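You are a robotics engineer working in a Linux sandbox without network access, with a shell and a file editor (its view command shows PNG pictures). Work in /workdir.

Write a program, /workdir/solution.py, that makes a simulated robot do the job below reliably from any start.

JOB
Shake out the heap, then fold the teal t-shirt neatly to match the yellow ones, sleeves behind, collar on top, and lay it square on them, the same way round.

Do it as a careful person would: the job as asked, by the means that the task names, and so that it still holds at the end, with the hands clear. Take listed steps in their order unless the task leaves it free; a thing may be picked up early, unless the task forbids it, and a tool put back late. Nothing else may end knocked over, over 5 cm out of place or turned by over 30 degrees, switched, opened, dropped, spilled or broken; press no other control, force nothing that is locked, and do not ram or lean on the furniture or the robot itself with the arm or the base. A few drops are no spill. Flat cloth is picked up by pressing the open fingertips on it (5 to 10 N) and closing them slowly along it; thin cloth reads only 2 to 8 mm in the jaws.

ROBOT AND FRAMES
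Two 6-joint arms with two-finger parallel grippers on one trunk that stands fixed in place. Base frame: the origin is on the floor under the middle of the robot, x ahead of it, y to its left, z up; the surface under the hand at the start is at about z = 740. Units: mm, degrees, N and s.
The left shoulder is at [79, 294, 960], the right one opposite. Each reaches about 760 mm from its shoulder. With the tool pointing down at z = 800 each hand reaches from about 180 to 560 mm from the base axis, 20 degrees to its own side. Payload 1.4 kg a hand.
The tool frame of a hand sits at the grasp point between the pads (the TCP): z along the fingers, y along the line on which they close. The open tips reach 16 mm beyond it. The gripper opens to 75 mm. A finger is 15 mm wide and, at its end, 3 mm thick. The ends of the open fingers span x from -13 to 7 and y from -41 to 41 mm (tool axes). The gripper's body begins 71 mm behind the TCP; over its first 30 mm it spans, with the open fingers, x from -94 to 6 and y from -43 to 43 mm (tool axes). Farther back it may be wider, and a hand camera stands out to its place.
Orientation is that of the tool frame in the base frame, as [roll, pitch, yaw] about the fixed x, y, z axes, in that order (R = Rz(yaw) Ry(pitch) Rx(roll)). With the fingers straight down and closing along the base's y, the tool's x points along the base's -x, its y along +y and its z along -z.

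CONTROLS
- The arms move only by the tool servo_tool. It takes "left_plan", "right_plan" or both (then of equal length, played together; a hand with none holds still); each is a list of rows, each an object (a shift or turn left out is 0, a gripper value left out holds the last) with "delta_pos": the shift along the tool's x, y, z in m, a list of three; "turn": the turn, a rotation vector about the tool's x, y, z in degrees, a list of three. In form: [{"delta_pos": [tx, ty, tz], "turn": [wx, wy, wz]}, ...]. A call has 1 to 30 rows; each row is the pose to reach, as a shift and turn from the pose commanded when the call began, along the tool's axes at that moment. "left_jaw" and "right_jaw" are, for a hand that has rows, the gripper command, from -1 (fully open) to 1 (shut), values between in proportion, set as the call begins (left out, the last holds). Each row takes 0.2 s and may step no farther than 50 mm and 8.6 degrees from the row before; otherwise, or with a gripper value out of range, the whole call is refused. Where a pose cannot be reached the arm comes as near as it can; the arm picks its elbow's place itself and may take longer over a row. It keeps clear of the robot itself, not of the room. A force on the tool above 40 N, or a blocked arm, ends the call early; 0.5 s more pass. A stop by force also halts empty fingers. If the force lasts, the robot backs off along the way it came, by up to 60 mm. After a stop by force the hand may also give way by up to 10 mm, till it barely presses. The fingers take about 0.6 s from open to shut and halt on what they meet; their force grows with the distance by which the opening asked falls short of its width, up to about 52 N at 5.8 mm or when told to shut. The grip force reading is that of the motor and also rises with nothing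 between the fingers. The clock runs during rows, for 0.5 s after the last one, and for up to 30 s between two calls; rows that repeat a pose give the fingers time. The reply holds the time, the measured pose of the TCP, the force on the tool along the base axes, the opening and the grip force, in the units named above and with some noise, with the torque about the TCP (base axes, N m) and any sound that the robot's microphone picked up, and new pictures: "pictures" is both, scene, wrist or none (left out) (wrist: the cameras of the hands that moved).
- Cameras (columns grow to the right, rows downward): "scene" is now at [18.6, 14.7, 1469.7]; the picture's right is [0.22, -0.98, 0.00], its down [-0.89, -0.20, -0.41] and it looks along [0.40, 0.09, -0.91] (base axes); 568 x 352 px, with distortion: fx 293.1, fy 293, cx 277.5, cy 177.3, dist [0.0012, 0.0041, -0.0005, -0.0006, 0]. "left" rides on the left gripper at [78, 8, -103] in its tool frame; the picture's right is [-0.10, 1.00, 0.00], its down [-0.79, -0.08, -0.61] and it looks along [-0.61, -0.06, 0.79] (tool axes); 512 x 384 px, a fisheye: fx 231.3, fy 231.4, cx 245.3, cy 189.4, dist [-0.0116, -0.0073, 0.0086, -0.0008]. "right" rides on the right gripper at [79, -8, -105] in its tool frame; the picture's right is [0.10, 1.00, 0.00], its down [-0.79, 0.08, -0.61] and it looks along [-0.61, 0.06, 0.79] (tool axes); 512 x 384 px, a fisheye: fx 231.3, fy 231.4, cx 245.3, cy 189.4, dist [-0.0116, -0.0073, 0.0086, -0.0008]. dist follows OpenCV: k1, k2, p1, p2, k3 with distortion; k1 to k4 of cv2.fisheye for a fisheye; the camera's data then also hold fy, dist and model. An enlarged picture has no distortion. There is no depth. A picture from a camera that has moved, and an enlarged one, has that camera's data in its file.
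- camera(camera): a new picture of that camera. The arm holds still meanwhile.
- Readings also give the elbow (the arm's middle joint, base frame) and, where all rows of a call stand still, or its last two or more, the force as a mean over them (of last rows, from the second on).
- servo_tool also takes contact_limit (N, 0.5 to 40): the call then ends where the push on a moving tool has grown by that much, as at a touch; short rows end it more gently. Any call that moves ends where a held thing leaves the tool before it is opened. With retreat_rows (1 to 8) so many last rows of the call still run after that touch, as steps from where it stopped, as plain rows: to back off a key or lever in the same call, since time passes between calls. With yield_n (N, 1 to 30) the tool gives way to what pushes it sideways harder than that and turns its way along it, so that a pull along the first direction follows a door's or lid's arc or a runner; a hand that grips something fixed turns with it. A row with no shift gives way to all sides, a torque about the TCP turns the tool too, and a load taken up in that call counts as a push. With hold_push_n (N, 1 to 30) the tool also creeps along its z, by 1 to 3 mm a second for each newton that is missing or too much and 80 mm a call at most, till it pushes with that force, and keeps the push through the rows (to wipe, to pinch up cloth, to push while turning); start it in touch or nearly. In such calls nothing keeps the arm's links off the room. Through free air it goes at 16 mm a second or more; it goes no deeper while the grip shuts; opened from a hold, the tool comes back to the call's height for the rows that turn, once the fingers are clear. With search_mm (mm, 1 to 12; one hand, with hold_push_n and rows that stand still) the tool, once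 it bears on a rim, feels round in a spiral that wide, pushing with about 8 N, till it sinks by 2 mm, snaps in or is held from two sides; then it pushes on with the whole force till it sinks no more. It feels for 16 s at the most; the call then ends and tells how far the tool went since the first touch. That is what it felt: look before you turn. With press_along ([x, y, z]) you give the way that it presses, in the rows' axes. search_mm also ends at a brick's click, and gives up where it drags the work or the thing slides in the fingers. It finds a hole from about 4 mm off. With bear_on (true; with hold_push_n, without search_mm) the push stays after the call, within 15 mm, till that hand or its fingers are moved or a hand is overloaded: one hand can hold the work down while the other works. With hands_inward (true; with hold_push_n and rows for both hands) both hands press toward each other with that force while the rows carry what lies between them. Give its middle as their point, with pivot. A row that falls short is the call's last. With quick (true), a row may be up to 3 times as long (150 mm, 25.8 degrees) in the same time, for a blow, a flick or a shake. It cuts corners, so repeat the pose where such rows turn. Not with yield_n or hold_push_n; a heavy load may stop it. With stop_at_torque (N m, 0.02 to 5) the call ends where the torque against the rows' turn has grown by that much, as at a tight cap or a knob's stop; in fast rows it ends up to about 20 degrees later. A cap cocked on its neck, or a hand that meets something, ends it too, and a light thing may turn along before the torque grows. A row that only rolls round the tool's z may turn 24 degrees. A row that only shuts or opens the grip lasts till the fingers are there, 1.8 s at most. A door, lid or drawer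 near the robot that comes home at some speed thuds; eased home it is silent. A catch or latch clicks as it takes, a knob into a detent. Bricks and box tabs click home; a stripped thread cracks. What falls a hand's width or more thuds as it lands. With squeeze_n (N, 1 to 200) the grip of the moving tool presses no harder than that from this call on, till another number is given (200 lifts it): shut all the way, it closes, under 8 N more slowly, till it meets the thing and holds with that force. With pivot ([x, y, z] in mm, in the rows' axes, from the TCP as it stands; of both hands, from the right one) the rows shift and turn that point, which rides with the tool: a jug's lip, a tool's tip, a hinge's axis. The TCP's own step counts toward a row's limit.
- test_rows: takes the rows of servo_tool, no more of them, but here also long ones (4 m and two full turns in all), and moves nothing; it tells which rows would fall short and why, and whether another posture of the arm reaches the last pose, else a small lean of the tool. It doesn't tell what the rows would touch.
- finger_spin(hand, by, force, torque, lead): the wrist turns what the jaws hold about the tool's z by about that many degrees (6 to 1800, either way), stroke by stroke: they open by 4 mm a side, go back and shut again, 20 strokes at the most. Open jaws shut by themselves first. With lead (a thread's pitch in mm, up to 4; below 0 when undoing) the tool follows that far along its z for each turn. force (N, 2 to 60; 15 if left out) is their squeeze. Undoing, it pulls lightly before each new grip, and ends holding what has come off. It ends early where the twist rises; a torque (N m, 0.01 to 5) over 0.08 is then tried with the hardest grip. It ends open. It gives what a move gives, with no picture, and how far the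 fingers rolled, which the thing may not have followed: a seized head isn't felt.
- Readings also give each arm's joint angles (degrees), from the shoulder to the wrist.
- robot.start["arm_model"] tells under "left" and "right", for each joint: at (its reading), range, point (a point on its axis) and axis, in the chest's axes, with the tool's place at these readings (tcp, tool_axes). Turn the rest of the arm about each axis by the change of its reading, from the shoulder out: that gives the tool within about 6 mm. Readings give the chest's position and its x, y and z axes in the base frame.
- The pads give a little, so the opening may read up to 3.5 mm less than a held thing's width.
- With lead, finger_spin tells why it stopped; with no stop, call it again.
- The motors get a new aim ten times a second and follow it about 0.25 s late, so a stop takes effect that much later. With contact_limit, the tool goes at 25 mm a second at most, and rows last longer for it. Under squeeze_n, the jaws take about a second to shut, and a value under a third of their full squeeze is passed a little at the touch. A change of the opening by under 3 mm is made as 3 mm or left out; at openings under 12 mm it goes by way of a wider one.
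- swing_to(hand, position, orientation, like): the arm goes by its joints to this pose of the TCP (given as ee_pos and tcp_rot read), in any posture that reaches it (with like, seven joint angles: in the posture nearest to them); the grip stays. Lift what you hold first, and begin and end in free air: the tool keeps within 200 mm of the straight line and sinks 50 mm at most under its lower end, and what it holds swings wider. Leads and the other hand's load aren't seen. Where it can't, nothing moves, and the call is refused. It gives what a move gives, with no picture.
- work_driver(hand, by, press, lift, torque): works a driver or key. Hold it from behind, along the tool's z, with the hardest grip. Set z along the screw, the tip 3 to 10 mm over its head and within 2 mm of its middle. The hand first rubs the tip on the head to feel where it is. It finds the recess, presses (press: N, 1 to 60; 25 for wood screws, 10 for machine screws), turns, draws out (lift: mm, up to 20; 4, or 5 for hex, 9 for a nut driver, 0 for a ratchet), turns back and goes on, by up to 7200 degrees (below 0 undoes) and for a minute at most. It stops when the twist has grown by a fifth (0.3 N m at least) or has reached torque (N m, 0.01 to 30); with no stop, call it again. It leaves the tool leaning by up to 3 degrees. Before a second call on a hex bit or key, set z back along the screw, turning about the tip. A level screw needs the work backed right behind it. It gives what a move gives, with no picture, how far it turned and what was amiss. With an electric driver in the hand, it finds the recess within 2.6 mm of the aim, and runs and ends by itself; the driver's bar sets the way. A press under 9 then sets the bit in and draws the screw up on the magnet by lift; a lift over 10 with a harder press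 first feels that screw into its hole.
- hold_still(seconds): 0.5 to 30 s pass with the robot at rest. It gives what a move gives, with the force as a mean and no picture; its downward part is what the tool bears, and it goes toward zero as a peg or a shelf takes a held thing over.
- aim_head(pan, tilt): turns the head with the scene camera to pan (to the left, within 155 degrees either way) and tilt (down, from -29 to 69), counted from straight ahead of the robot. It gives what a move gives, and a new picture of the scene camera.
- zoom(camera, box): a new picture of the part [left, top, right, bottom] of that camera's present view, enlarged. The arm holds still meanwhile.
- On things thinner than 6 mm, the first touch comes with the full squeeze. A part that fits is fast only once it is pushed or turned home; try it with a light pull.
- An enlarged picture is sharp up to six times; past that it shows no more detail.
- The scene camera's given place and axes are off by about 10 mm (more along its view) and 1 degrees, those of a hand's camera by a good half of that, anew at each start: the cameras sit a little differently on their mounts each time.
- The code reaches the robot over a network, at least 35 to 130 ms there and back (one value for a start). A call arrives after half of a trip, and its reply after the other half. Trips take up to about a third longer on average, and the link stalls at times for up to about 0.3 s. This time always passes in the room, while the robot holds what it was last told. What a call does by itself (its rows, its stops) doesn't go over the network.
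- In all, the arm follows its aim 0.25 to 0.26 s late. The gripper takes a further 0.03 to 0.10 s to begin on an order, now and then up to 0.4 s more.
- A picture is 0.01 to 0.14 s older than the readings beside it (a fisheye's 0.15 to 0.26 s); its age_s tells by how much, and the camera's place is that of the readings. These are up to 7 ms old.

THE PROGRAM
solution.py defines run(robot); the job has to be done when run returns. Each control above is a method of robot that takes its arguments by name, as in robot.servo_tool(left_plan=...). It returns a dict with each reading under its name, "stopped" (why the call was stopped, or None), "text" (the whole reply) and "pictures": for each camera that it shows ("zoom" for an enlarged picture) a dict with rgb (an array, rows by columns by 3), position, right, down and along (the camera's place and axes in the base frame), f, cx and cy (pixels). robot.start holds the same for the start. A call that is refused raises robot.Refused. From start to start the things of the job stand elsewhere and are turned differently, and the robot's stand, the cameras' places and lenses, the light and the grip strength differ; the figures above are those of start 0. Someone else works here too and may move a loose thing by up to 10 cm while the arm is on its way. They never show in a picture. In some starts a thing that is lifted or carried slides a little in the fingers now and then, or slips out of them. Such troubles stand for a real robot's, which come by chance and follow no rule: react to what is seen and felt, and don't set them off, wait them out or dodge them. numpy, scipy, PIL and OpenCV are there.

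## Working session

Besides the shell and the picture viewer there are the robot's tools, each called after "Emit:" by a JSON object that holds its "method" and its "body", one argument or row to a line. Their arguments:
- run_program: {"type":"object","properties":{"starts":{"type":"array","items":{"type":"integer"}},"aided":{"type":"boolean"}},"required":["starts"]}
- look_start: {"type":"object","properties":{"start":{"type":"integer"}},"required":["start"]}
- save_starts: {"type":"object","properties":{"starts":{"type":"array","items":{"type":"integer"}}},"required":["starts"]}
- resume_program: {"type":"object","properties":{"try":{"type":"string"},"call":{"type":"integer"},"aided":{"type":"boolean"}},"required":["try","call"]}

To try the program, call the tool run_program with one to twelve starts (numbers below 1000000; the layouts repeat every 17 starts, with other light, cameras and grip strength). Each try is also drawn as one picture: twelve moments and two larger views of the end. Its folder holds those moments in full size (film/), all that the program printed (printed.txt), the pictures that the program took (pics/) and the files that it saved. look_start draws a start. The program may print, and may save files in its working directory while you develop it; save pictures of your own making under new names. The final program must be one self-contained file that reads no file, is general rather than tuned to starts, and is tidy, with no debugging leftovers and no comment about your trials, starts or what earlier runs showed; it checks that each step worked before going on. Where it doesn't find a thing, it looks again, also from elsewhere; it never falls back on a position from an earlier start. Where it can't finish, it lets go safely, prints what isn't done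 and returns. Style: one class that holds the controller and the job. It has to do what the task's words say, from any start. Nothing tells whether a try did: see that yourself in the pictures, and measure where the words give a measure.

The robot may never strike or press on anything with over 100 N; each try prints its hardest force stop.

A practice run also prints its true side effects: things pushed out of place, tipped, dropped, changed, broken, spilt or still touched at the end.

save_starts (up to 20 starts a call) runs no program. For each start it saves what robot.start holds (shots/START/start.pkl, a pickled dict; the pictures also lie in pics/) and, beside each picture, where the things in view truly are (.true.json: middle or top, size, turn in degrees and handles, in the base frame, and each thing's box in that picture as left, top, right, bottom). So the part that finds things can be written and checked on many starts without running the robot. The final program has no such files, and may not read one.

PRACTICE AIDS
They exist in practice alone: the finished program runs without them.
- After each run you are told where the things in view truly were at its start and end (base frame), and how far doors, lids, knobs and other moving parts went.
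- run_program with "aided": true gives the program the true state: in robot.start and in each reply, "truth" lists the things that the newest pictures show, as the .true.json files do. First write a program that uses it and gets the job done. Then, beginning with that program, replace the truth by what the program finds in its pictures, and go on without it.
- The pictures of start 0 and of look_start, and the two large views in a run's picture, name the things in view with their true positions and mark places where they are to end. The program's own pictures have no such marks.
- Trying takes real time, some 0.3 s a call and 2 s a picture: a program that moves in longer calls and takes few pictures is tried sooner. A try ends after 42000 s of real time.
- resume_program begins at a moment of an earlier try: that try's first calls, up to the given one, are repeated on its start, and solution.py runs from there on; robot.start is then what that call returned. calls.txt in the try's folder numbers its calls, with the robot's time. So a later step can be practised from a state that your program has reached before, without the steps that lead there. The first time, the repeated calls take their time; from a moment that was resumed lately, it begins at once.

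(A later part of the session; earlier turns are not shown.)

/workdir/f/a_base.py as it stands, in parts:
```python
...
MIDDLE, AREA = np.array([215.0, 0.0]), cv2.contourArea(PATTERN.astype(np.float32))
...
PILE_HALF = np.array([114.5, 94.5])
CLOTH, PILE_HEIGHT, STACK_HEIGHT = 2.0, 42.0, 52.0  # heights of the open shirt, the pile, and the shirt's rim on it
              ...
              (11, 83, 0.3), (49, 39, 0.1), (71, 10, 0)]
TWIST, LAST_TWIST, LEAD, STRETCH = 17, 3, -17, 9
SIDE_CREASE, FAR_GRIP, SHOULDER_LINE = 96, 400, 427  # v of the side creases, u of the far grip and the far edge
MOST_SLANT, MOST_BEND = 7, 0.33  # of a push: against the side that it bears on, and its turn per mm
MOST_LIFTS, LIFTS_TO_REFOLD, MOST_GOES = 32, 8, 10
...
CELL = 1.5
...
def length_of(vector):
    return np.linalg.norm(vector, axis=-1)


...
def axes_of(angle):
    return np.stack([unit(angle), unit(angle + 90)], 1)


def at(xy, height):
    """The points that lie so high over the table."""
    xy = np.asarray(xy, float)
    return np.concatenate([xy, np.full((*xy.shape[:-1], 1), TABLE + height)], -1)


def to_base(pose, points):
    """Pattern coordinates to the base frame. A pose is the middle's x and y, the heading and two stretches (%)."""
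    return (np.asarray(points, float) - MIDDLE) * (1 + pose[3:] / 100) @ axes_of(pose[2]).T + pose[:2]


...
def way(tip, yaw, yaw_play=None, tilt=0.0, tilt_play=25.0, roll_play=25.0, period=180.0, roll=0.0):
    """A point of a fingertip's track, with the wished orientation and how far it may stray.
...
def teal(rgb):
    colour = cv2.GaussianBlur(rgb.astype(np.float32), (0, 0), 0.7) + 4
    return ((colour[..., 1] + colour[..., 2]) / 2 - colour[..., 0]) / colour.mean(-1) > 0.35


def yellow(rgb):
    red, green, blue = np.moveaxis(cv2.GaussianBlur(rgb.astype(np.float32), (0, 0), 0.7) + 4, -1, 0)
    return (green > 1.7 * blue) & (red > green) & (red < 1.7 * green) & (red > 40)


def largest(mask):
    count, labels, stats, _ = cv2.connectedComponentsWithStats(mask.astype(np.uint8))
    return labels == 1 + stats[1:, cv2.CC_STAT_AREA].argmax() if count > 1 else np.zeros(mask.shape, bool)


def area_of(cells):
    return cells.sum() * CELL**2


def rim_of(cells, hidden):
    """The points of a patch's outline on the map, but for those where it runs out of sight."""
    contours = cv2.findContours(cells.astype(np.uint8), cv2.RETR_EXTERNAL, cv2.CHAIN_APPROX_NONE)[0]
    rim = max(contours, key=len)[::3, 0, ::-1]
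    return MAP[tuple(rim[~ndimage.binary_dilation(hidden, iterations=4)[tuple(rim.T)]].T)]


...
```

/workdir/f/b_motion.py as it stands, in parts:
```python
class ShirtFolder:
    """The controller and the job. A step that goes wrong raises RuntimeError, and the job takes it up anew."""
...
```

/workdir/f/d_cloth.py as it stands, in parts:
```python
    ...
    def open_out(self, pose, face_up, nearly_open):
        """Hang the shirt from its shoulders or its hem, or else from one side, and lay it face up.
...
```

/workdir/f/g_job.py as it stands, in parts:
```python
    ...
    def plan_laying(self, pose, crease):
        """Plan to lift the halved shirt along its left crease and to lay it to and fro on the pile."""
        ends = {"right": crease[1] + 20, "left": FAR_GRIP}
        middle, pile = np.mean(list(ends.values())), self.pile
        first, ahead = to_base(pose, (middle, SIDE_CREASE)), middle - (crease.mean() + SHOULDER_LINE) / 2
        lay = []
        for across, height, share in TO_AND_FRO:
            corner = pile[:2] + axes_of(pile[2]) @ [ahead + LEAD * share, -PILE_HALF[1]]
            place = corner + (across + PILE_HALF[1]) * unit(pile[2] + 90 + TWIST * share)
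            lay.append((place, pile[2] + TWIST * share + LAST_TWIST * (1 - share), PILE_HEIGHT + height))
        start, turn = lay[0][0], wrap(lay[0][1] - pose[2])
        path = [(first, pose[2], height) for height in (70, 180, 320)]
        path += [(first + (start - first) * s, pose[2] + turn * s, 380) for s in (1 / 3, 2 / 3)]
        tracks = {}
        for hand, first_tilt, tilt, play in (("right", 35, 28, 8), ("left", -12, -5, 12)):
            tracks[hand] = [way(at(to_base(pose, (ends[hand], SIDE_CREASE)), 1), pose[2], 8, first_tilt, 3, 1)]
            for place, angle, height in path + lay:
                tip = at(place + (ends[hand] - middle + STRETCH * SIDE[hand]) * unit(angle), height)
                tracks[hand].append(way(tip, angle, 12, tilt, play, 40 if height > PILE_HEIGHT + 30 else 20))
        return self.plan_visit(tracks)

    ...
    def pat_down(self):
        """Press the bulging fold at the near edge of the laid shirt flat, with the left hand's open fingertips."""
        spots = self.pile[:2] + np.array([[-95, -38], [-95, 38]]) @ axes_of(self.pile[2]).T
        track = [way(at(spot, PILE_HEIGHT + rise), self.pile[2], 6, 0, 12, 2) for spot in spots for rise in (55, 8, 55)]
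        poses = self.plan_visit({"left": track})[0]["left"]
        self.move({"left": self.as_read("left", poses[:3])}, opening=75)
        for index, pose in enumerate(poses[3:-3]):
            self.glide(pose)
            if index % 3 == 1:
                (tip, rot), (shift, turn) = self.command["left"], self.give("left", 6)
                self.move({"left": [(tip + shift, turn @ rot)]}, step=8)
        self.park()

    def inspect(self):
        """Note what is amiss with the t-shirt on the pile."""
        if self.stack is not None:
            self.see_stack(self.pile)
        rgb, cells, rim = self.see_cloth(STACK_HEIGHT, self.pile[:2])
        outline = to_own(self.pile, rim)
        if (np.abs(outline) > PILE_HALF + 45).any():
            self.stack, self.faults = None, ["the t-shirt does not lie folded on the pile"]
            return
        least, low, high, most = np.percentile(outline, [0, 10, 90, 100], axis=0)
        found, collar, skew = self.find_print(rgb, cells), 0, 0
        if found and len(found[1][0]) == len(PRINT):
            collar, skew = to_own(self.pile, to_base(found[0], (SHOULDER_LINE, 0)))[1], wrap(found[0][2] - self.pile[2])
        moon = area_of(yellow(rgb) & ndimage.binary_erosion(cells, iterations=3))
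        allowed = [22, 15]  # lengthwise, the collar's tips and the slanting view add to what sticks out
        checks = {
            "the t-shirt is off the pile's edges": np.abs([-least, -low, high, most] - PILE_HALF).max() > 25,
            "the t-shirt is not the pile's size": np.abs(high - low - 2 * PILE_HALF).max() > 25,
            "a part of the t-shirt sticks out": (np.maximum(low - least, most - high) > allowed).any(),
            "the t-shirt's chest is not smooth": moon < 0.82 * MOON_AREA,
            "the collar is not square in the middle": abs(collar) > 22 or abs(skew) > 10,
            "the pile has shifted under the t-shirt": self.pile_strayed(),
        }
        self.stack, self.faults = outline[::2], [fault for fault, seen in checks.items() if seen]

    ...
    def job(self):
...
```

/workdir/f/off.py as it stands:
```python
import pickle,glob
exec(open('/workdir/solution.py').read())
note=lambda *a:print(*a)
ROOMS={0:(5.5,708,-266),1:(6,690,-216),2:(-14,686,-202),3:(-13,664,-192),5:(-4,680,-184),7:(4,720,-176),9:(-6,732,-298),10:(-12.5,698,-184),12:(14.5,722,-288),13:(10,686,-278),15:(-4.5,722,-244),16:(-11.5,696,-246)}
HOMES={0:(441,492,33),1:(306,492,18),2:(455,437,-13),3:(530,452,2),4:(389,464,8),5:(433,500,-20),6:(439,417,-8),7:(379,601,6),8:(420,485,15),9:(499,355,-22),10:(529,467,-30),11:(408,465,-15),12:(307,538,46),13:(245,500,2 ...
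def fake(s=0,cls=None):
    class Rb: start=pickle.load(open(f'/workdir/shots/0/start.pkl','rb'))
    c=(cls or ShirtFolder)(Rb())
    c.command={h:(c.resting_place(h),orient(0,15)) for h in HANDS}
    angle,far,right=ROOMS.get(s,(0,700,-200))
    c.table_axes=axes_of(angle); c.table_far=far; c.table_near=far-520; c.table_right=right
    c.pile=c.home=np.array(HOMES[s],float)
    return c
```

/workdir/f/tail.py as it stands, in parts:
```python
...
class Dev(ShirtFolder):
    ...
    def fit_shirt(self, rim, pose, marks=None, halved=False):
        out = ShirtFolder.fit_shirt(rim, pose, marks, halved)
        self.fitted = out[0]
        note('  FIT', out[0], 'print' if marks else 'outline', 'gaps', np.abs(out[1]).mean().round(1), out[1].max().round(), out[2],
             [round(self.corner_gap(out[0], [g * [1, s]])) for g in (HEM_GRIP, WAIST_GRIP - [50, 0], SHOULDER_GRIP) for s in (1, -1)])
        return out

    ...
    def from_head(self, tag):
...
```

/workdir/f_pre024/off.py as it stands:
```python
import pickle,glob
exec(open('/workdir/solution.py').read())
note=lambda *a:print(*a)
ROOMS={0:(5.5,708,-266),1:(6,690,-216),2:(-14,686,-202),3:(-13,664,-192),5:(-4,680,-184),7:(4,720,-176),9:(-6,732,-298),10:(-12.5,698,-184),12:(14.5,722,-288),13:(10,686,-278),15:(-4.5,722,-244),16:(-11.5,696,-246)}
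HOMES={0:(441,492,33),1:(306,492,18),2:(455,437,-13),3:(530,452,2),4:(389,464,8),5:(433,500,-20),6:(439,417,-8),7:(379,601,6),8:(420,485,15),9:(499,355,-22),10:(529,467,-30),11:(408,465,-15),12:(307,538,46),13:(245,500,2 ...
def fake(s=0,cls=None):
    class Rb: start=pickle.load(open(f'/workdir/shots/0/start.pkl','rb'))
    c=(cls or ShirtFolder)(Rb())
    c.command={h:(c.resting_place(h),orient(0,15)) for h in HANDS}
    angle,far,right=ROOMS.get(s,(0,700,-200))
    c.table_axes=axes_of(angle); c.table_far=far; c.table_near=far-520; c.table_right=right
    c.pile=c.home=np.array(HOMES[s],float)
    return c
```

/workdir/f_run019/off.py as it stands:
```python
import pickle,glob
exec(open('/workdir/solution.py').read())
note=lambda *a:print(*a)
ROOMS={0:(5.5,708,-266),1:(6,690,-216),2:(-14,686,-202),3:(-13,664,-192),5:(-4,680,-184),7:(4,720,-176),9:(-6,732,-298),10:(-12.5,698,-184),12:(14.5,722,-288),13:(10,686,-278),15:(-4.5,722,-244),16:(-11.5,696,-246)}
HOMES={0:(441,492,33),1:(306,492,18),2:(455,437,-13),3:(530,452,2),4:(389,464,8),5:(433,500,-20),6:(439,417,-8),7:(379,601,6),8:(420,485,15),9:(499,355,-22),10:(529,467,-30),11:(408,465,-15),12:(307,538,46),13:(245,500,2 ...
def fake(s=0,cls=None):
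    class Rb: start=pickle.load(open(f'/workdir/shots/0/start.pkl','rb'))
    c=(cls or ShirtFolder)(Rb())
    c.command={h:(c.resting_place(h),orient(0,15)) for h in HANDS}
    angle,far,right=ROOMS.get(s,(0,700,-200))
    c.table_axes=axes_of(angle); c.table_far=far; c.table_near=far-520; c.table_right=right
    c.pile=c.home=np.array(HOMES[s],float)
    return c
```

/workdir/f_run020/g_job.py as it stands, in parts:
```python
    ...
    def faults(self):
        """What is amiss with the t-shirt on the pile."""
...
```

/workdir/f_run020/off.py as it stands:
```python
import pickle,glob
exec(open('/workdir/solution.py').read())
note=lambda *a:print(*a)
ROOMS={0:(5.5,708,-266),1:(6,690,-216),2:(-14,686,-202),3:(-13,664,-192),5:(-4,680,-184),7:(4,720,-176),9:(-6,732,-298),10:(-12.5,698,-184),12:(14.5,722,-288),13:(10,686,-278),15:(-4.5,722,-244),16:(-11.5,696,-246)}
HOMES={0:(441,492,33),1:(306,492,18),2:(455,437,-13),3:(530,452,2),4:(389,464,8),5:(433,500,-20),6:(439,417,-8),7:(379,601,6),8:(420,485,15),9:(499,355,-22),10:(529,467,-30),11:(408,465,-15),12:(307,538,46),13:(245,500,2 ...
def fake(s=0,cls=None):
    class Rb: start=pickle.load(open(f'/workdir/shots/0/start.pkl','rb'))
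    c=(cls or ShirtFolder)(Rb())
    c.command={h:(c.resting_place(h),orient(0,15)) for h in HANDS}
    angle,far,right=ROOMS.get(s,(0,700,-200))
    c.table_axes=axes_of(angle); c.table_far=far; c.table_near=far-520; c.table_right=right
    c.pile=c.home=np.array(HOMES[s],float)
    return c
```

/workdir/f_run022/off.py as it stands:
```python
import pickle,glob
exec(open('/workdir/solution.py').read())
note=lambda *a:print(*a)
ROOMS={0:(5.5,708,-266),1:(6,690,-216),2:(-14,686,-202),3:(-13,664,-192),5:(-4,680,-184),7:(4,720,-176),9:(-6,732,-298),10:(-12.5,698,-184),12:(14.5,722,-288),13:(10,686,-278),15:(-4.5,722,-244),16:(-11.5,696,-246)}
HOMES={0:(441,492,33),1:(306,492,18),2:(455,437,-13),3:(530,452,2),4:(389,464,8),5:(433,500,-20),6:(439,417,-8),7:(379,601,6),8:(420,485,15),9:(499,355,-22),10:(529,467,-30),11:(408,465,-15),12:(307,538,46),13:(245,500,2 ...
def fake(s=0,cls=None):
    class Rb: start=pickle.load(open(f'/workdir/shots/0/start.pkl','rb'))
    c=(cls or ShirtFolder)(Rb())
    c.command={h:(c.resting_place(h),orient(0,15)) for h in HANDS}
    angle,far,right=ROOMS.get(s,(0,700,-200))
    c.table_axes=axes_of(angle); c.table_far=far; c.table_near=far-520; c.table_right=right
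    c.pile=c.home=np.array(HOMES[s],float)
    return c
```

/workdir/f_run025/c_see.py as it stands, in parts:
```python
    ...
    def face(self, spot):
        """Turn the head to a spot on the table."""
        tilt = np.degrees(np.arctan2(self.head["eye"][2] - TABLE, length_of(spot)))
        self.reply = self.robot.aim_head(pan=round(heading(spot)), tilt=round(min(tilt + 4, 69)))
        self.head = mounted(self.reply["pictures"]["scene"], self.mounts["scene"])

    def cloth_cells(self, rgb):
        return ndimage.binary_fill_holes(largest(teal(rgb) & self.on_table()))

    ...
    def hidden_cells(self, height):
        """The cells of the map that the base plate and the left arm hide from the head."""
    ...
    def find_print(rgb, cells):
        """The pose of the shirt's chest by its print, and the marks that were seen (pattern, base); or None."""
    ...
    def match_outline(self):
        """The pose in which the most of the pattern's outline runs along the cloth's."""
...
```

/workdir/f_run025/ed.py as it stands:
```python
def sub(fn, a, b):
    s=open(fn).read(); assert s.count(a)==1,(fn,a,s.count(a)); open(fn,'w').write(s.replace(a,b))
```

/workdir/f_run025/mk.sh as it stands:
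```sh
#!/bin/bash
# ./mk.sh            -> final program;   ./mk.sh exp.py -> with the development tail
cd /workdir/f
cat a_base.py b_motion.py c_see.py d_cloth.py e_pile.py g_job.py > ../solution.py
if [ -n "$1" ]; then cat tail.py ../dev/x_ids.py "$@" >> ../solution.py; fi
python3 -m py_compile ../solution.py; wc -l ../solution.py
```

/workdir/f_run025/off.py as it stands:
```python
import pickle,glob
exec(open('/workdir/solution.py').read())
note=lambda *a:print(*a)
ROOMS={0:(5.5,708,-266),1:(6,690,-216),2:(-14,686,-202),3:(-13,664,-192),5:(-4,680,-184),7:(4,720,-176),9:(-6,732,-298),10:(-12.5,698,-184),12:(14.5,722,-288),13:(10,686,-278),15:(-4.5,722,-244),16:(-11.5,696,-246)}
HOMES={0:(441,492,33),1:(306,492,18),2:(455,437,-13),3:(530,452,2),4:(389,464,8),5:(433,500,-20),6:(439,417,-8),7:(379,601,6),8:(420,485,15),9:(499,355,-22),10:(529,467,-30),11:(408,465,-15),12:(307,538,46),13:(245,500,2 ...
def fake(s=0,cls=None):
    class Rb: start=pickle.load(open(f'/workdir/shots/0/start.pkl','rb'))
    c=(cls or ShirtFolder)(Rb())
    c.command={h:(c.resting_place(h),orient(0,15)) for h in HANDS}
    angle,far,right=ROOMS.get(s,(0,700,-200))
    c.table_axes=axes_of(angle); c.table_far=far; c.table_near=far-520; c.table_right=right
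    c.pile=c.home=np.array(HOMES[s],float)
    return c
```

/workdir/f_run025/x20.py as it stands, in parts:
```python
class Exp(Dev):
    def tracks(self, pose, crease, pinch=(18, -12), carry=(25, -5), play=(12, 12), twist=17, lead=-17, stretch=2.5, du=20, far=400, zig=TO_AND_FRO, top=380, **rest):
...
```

View /workdir/m1.png

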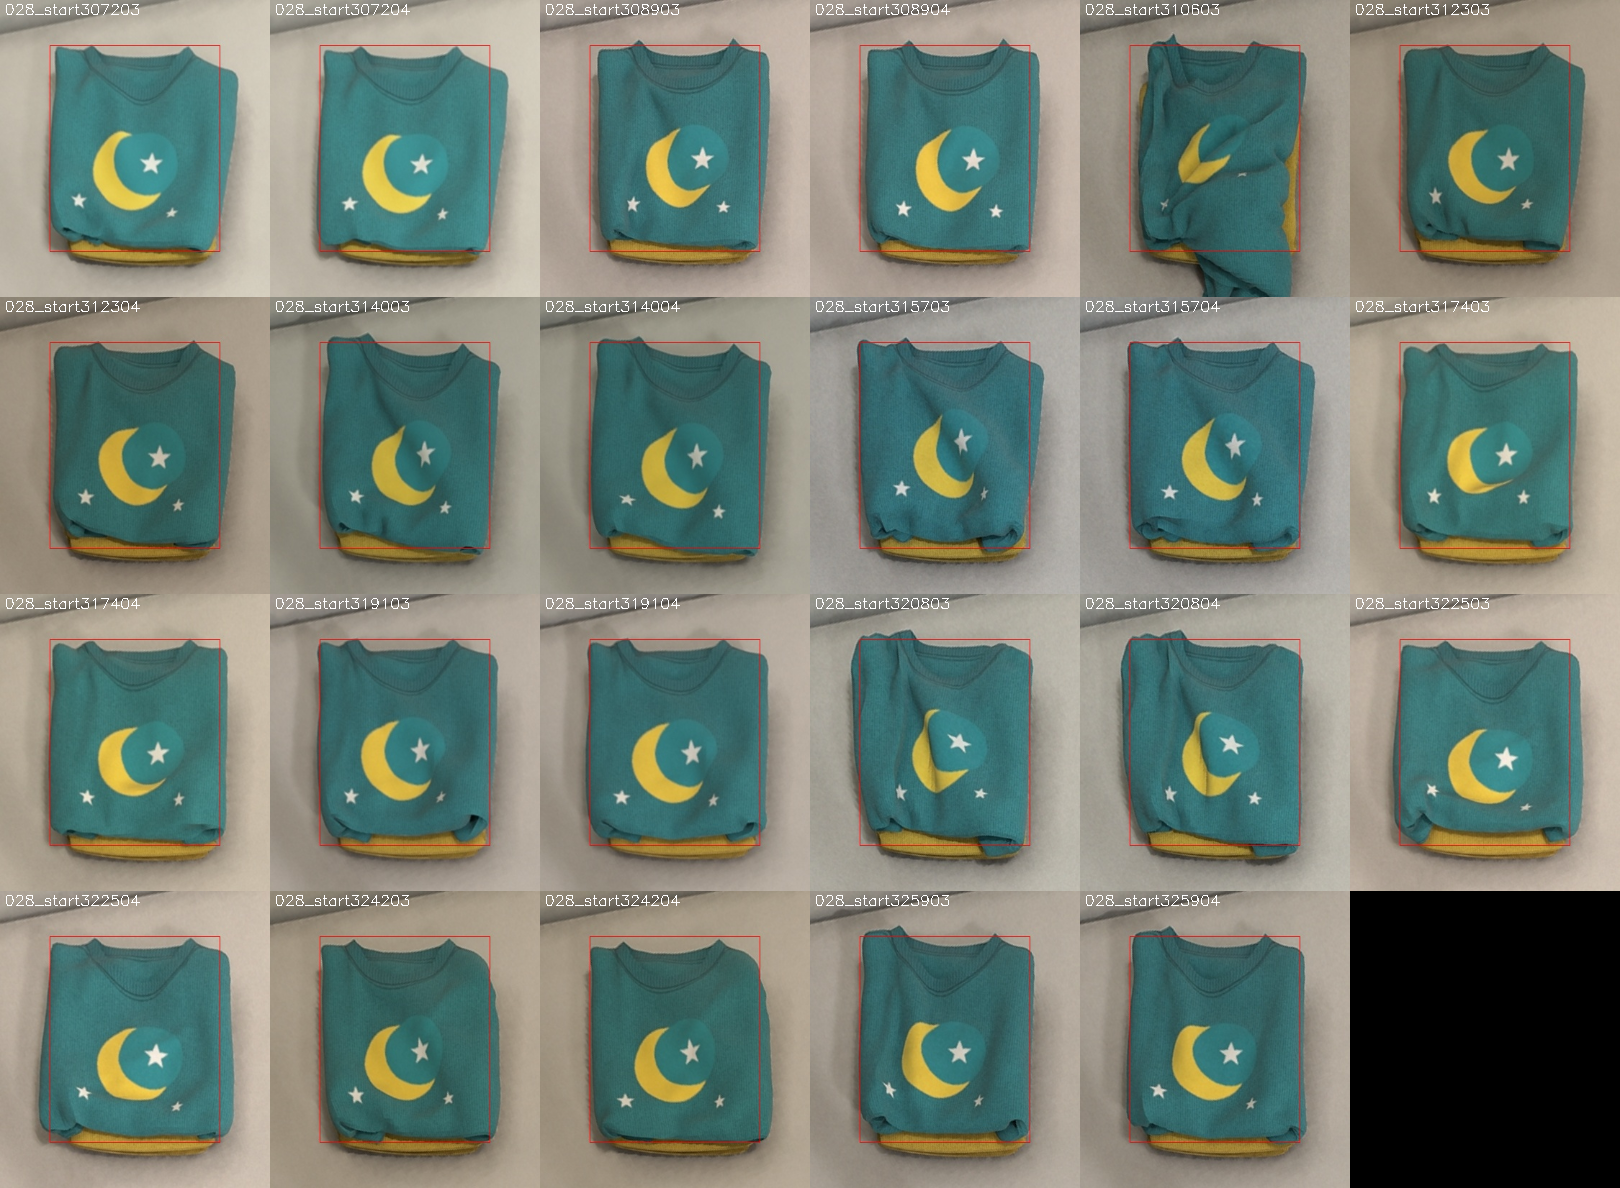

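```bash
cd /workdir/f; cat > o24.py <<'EOF'
exec(open('off.py').read())
import sys
for d in sorted(glob.glob('/workdir/runs/'+sys.argv[1])):
    fs=sorted(glob.glob(d+'/raw*_52.png'))
    if not fs: continue
    rgb=cv2.imread(fs[0])[...,::-1]
    cells=ndimage.binary_dilation(ndimage.binary_fill_holes(largest(teal(rgb))),np.ones((3,3)))
    inner=ndimage.binary_erosion(cells,iterations=3)
    moon=largest(yellow(rgb)&inner)
    red=rgb[...,0].astype(float)
    white=(red>2.2*np.median(red[inner])+15)&inner&~ndimage.binary_dilation(moon,iterations=2)
    labels,count=ndimage.label(white)
    f=ShirtFolder.find_print(rgb,cells)
    res=np.abs(to_base(f[0],f[1][0])-f[1][1]).max().round() if f else None
    print(d[14:17],d[-4:],int(area_of(moon)),sorted([int(area_of(labels==i)) for i in range(1,count+1)])[::-1][:4],len(f[1][0]) if f else 0,res,end=' | ')
EOF
python3 o24.py '02[4568]_*'
```

```text
024 2057 2169 [213, 58, 29, 4] 0 None | 024 2058 2049 [184, 67, 56, 4] 4 7.0 | 024 2059 2173 [234, 38, 33, 4] 0 None | 024 2060 2216 [166, 74, 74, 2] 4 5.0 | 024 2062 2002 [216, 87, 58, 2] 4 5.0 | 024 2064 0 [209] 0 None | 024 2066 1993 [290, 108, 42, 9] 3 3.0 | 024 2067 2295 [198, 108, 69, 4] 4 8.0 | 024 2069 1703 [225, 63, 4, 4] 3 5.0 | 024 2070 2040 [263, 83, 81, 6] 4 5.0 | 024 2071 2423 [229, 94, 54, 2] 4 4.0 | 024 2072 2322 [288, 123, 42, 6] 3 0.0 | 025 1021 2126 [265, 103, 69, 6] 4 7.0 | 025 1032 1426 [171, 13] 0 None | 025 2040 1370 [247, 4, 4, 2] 0 None | 025 2043 2301 [222, 101, 42, 2] 3 2.0 | 025 2052 1957 [240, 105, 90, 6] 3 2.0 | 025 2053 2245 [141, 117, 9, 2] 3 4.0 | 025 2057 1968 [229, 56, 47, 11] 3 4.0 | 025 2058 2216 [245, 94, 72, 6] 4 7.0 | 025 2059 2265 [236, 87, 51, 6] 4 2.0 | 025 2060 2229 [294, 92, 45, 2] 3 1.0 | 025 2069 2146 [112, 105, 67, 2] 4 7.0 | 025 2070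 1516 [227, 117, 15, 6] 3 6.0 | 026 2074 2238 [245, 121, 69, 2] 3 4.0 | 026 2077 2081 [218, 78, 74, 2] 3 2.0 | 026 2078 2295 [222, 126, 90, 9] 4 2.0 | 026 2081 2340 [247, 108, 78, 4] 4 3.0 | 026 2084 2360 [249, 96, 96, 9] 4 3.0 | 026 2086 2263 [294, 96, 27, 4] 3 2.0 | 026 2087 2346 [263, 121, 83, 6] 4 2.0 | 026 2090 2261 [227, 92, 36, 4] 3 3.0 | 026 2091 2319 [236, 103, 54, 6] 4 4.0 | 026 2103 2011 [207, 121, 94, 2] 0 None | 026 2107 2234 [252, 56, 51, 4] 4 5.0 | 026 2124 2218 [186, 112, 22] 3 3.0 | 028 3072 2274 [195, 105, 54, 4] 4 4.0 | 028 3089 2245 [229, 117, 90, 11] 4 3.0 | 028 3106 1327 [18, 9, 6] 0 None | 028 3123 2479 [227, 121, 60, 2] 4 4.0 | 028 3140 2281 [211, 90, 87, 2] 3 5.0 | 028 3157 2187 [211, 126, 60, 2] 3 4.0 | 028 3174 2000 [229, 108, 54, 6] 4 4.0 | 028 3191 2441 [225, 114, 49, 2] 4 4.0 | 028 3208 1797 [216, 83, 81, 9] 3 4.0 | 028 3225 2103 [270, 99, 42, 6] 3 3.0 | 028 3242 2256 [216, 121, 54, 2] 4 3.0 | 028 3259 2360 [245, 117, 42, 4] 3 3.0 | 
```

```bash
cd /workdir/f; cat > p13.py <<'EOF'
from ed import sub
sub('a_base.py', '17, 3, -17, 9', '17, 3, -17, 14')
sub('g_job.py', '''        for hand, first_tilt, tilt, play in (("right", 35, 28, 8), ("left", -12, -5, 12)):
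            tracks[hand] = [way(at(to_base(pose, (ends[hand], SIDE_CREASE)), 1), pose[2], 8, first_tilt, 3, 1)]''',
'''        for hand, level, first_tilt, tilt, play in (("right", -6, 35, 28, 8), ("left", 1, -12, -5, 12)):
            tracks[hand] = [way(at(to_base(pose, (ends[hand], SIDE_CREASE)), level), pose[2], 8, first_tilt, 3, 1)]''')
sub('g_job.py', '''np.abs(high - low - 2 * PILE_HALF).max() > 25,''', '''np.abs(high - low - 3 - 2 * PILE_HALF).max() > 25,''')
sub('g_job.py', '''        spots = self.pile[:2] + np.array([[-95, -38], [-95, 38]]) @ axes_of(self.pile[2]).T
        track = [way(at(spot, PILE_HEIGHT + rise), self.pile[2], 6, 0, 12, 2) for spot in spots for rise in (55, 8, 55)]
''', '''        track = [way(at(self.pile[:2] + axes_of(self.pile[2]) @ spot, PILE_HEIGHT + rise), self.pile[2] + yaw, 6, 0, 12, 2)
                 for *spot, yaw in PATS for rise in (55, 8, 55)]
''')
sub('a_base.py', '''MOST_SLANT, MOST_BEND''', '''PATS = [(-95, -38, 0), (-95, 38, 0)]  # where on the pile the laid shirt is pressed down, and the hand's turn
MOST_SLANT, MOST_BEND''')
EOF
python3 p13.py; cat > x29.py <<'EOF'


class Exp(Dev):
    forced = False

    def pat_down(self):
        global PATS
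        PATS = [(-95, -38, 0), (-95, 38, 0)]
        super().pat_down()
        self.face(self.pile[:2])
        self.from_head('laid0')
        PATS = [(15, -76, 90), (15, 76, 90)]
        super().pat_down()

    def inspect(self):
        super().inspect()
        if self.stack is not None and not self.forced and min(length_of(np.array([[439, 417], [379, 601], [529, 467], [306, 492]]) - self.home[:2])) < 12:
            self.forced = True
            self.faults.append('forced refold')


def run(robot):
    global MOST_LIFTS, MOST_GOES, REDO, LIFTS_TO_REFOLD
    MOST_LIFTS, MOST_GOES, REDO, LIFTS_TO_REFOLD = 15, 5, True, 7
    Exp(robot).job()
EOF
./mk.sh x29.py; for s in 2108 2109 2113 2114 2115 2117 2118 2121 2123 2141 2158 2175; do echo -n "$s:$((s%17)) "; done
cat > o25.py <<'EOF'
exec(open('off.py').read())
import sys
class T(ShirtFolder):
    def lift_and_shake(self,poses): print('   lift',{h:p[3][0].round() for h,p in poses.items()}); self.command={h:p[-1] for h,p in poses.items()}; self.holding=set(poses)
    def print_faces_robot(self): return np.random.rand()<.5
    def change_hands(self,*a): print('   change')
    def put_down(self,poses): print('   put',{h:p[-4][0].round() for h,p in poses.items()})
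    def plan(self,tracks,apart=30):
        o=super().plan(tracks,apart); print('   cost',round(o[1]),end=''); return o
for s,lay,ns in ((2084,10,range(12,23,2)),(2081,7,(12,15,16))):
  for n in ns:
    f=glob.glob(f'/workdir/runs/026_start{s}/raw{n}_2.png')
    if not f: continue
    c=fake(lay,T); rgb=cv2.imread(f[0])[...,::-1]
    cells=ndimage.binary_dilation(c.cloth_cells(rgb),np.ones((3,3)))
    c.rim_distance=CELL*(ndimage.distance_transform_edt(~cells)-ndimage.distance_transform_edt(cells)); c.hidden=ndimage.binary_dilation(c.hidden_cells(2),iterations=4)
    rim=rim_of(cells,c.hidden_cells(2)); found=c.find_print(rgb,cells); share=area_of(cells)/AREA
    if share<.46: continue
    pose=c.fit_shirt(rim,*(found or [c.match_outline()]))[0]
    print(s,n,round(share,2),pose,bool(found)); print('  ->',c.open_out(pose,bool(found),share>.73))
EOF
python3 o25.py
```

```text
1661 ../solution.py
2108:0 2109:1 2113:5 2114:6 2115:7 2117:9 2118:10 2121:13 2123:15 2141:16 2158:16 2175:16 2084 12 0.56 [ 257.    42.9 -117.6   -0.4    0.1] False
   cost 12   lift {'left': array([469., 138., 740.]), 'right': array([ 296., -174.,  740.])}
   cost 30   put {'left': array([220., 201., 749.]), 'right': array([ 220., -165.,  749.])}
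  -> True
2084 16 0.69 [343.1  40.  163.8   0.7  -2.4] False
   cost 20   lift {'left': array([572., 123., 740.]), 'right': array([ 488., -132.,  740.])}
   cost 53   put {'left': array([220., 133., 749.]), 'right': array([ 220., -145.,  749.])}
  -> True
2084 18 0.56 [276.3  69.3 108.2  -4.6  -0. ] False
   cost 14   lift {'left': array([352., 270., 740.]), 'right': array([474., -60., 740.])}
   cost 31   put {'left': array([220., 175., 749.]), 'right': array([ 220., -187.,  749.])}
  -> True
2084 20 0.58 [ 285.8   63.6 -127.1   -3.5   -0. ] False
   cost 11   lift {'left': array([516., 123., 740.]), 'right': array([ 292., -153.,  740.])}
   cost 23   put {'left': array([634., 297., 749.]), 'right': array([634., -69., 749.])}
  -> True
2084 22 0.5 [ 265.4   61.5 -128.6   -4.5   -0.8] False
   cost 11   lift {'left': array([496., 116., 740.]), 'right': array([ 268., -152.,  740.])}
   cost 24   put {'left': array([634., 295., 749.]), 'right': array([634., -67., 749.])}
  -> True
2081 12 0.57 [ 249.8  145.  -125.6   -2.1   -0.3] False
   cost 12   lift {'left': array([478., 212., 740.]), 'right': array([262., -69., 740.])}
   cost 30   put {'left': array([220., 296., 749.]), 'right': array([220., -68., 749.])}
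  -> True
2081 15 0.82 [473.5 162.3  -9.1   0.4   1.1] True
   cost 35   cost 19   lift {'left': array([655., 264., 740.]), 'right': array([614.,  21., 740.])}
   cost 22   put {'left': array([656., 264., 749.]), 'right': array([612.,  12., 749.])}
  -> True
2081 16 0.52 [251.5 110.3 -60.8  -5.3  -3.1] True
   cost 18   lift {'left': array([446.,  30., 740.]), 'right': array([228., -82., 740.])}
   cost 26   put {'left': array([656., 264., 749.]), 'right': array([612.,  12., 749.])}
  -> True
```

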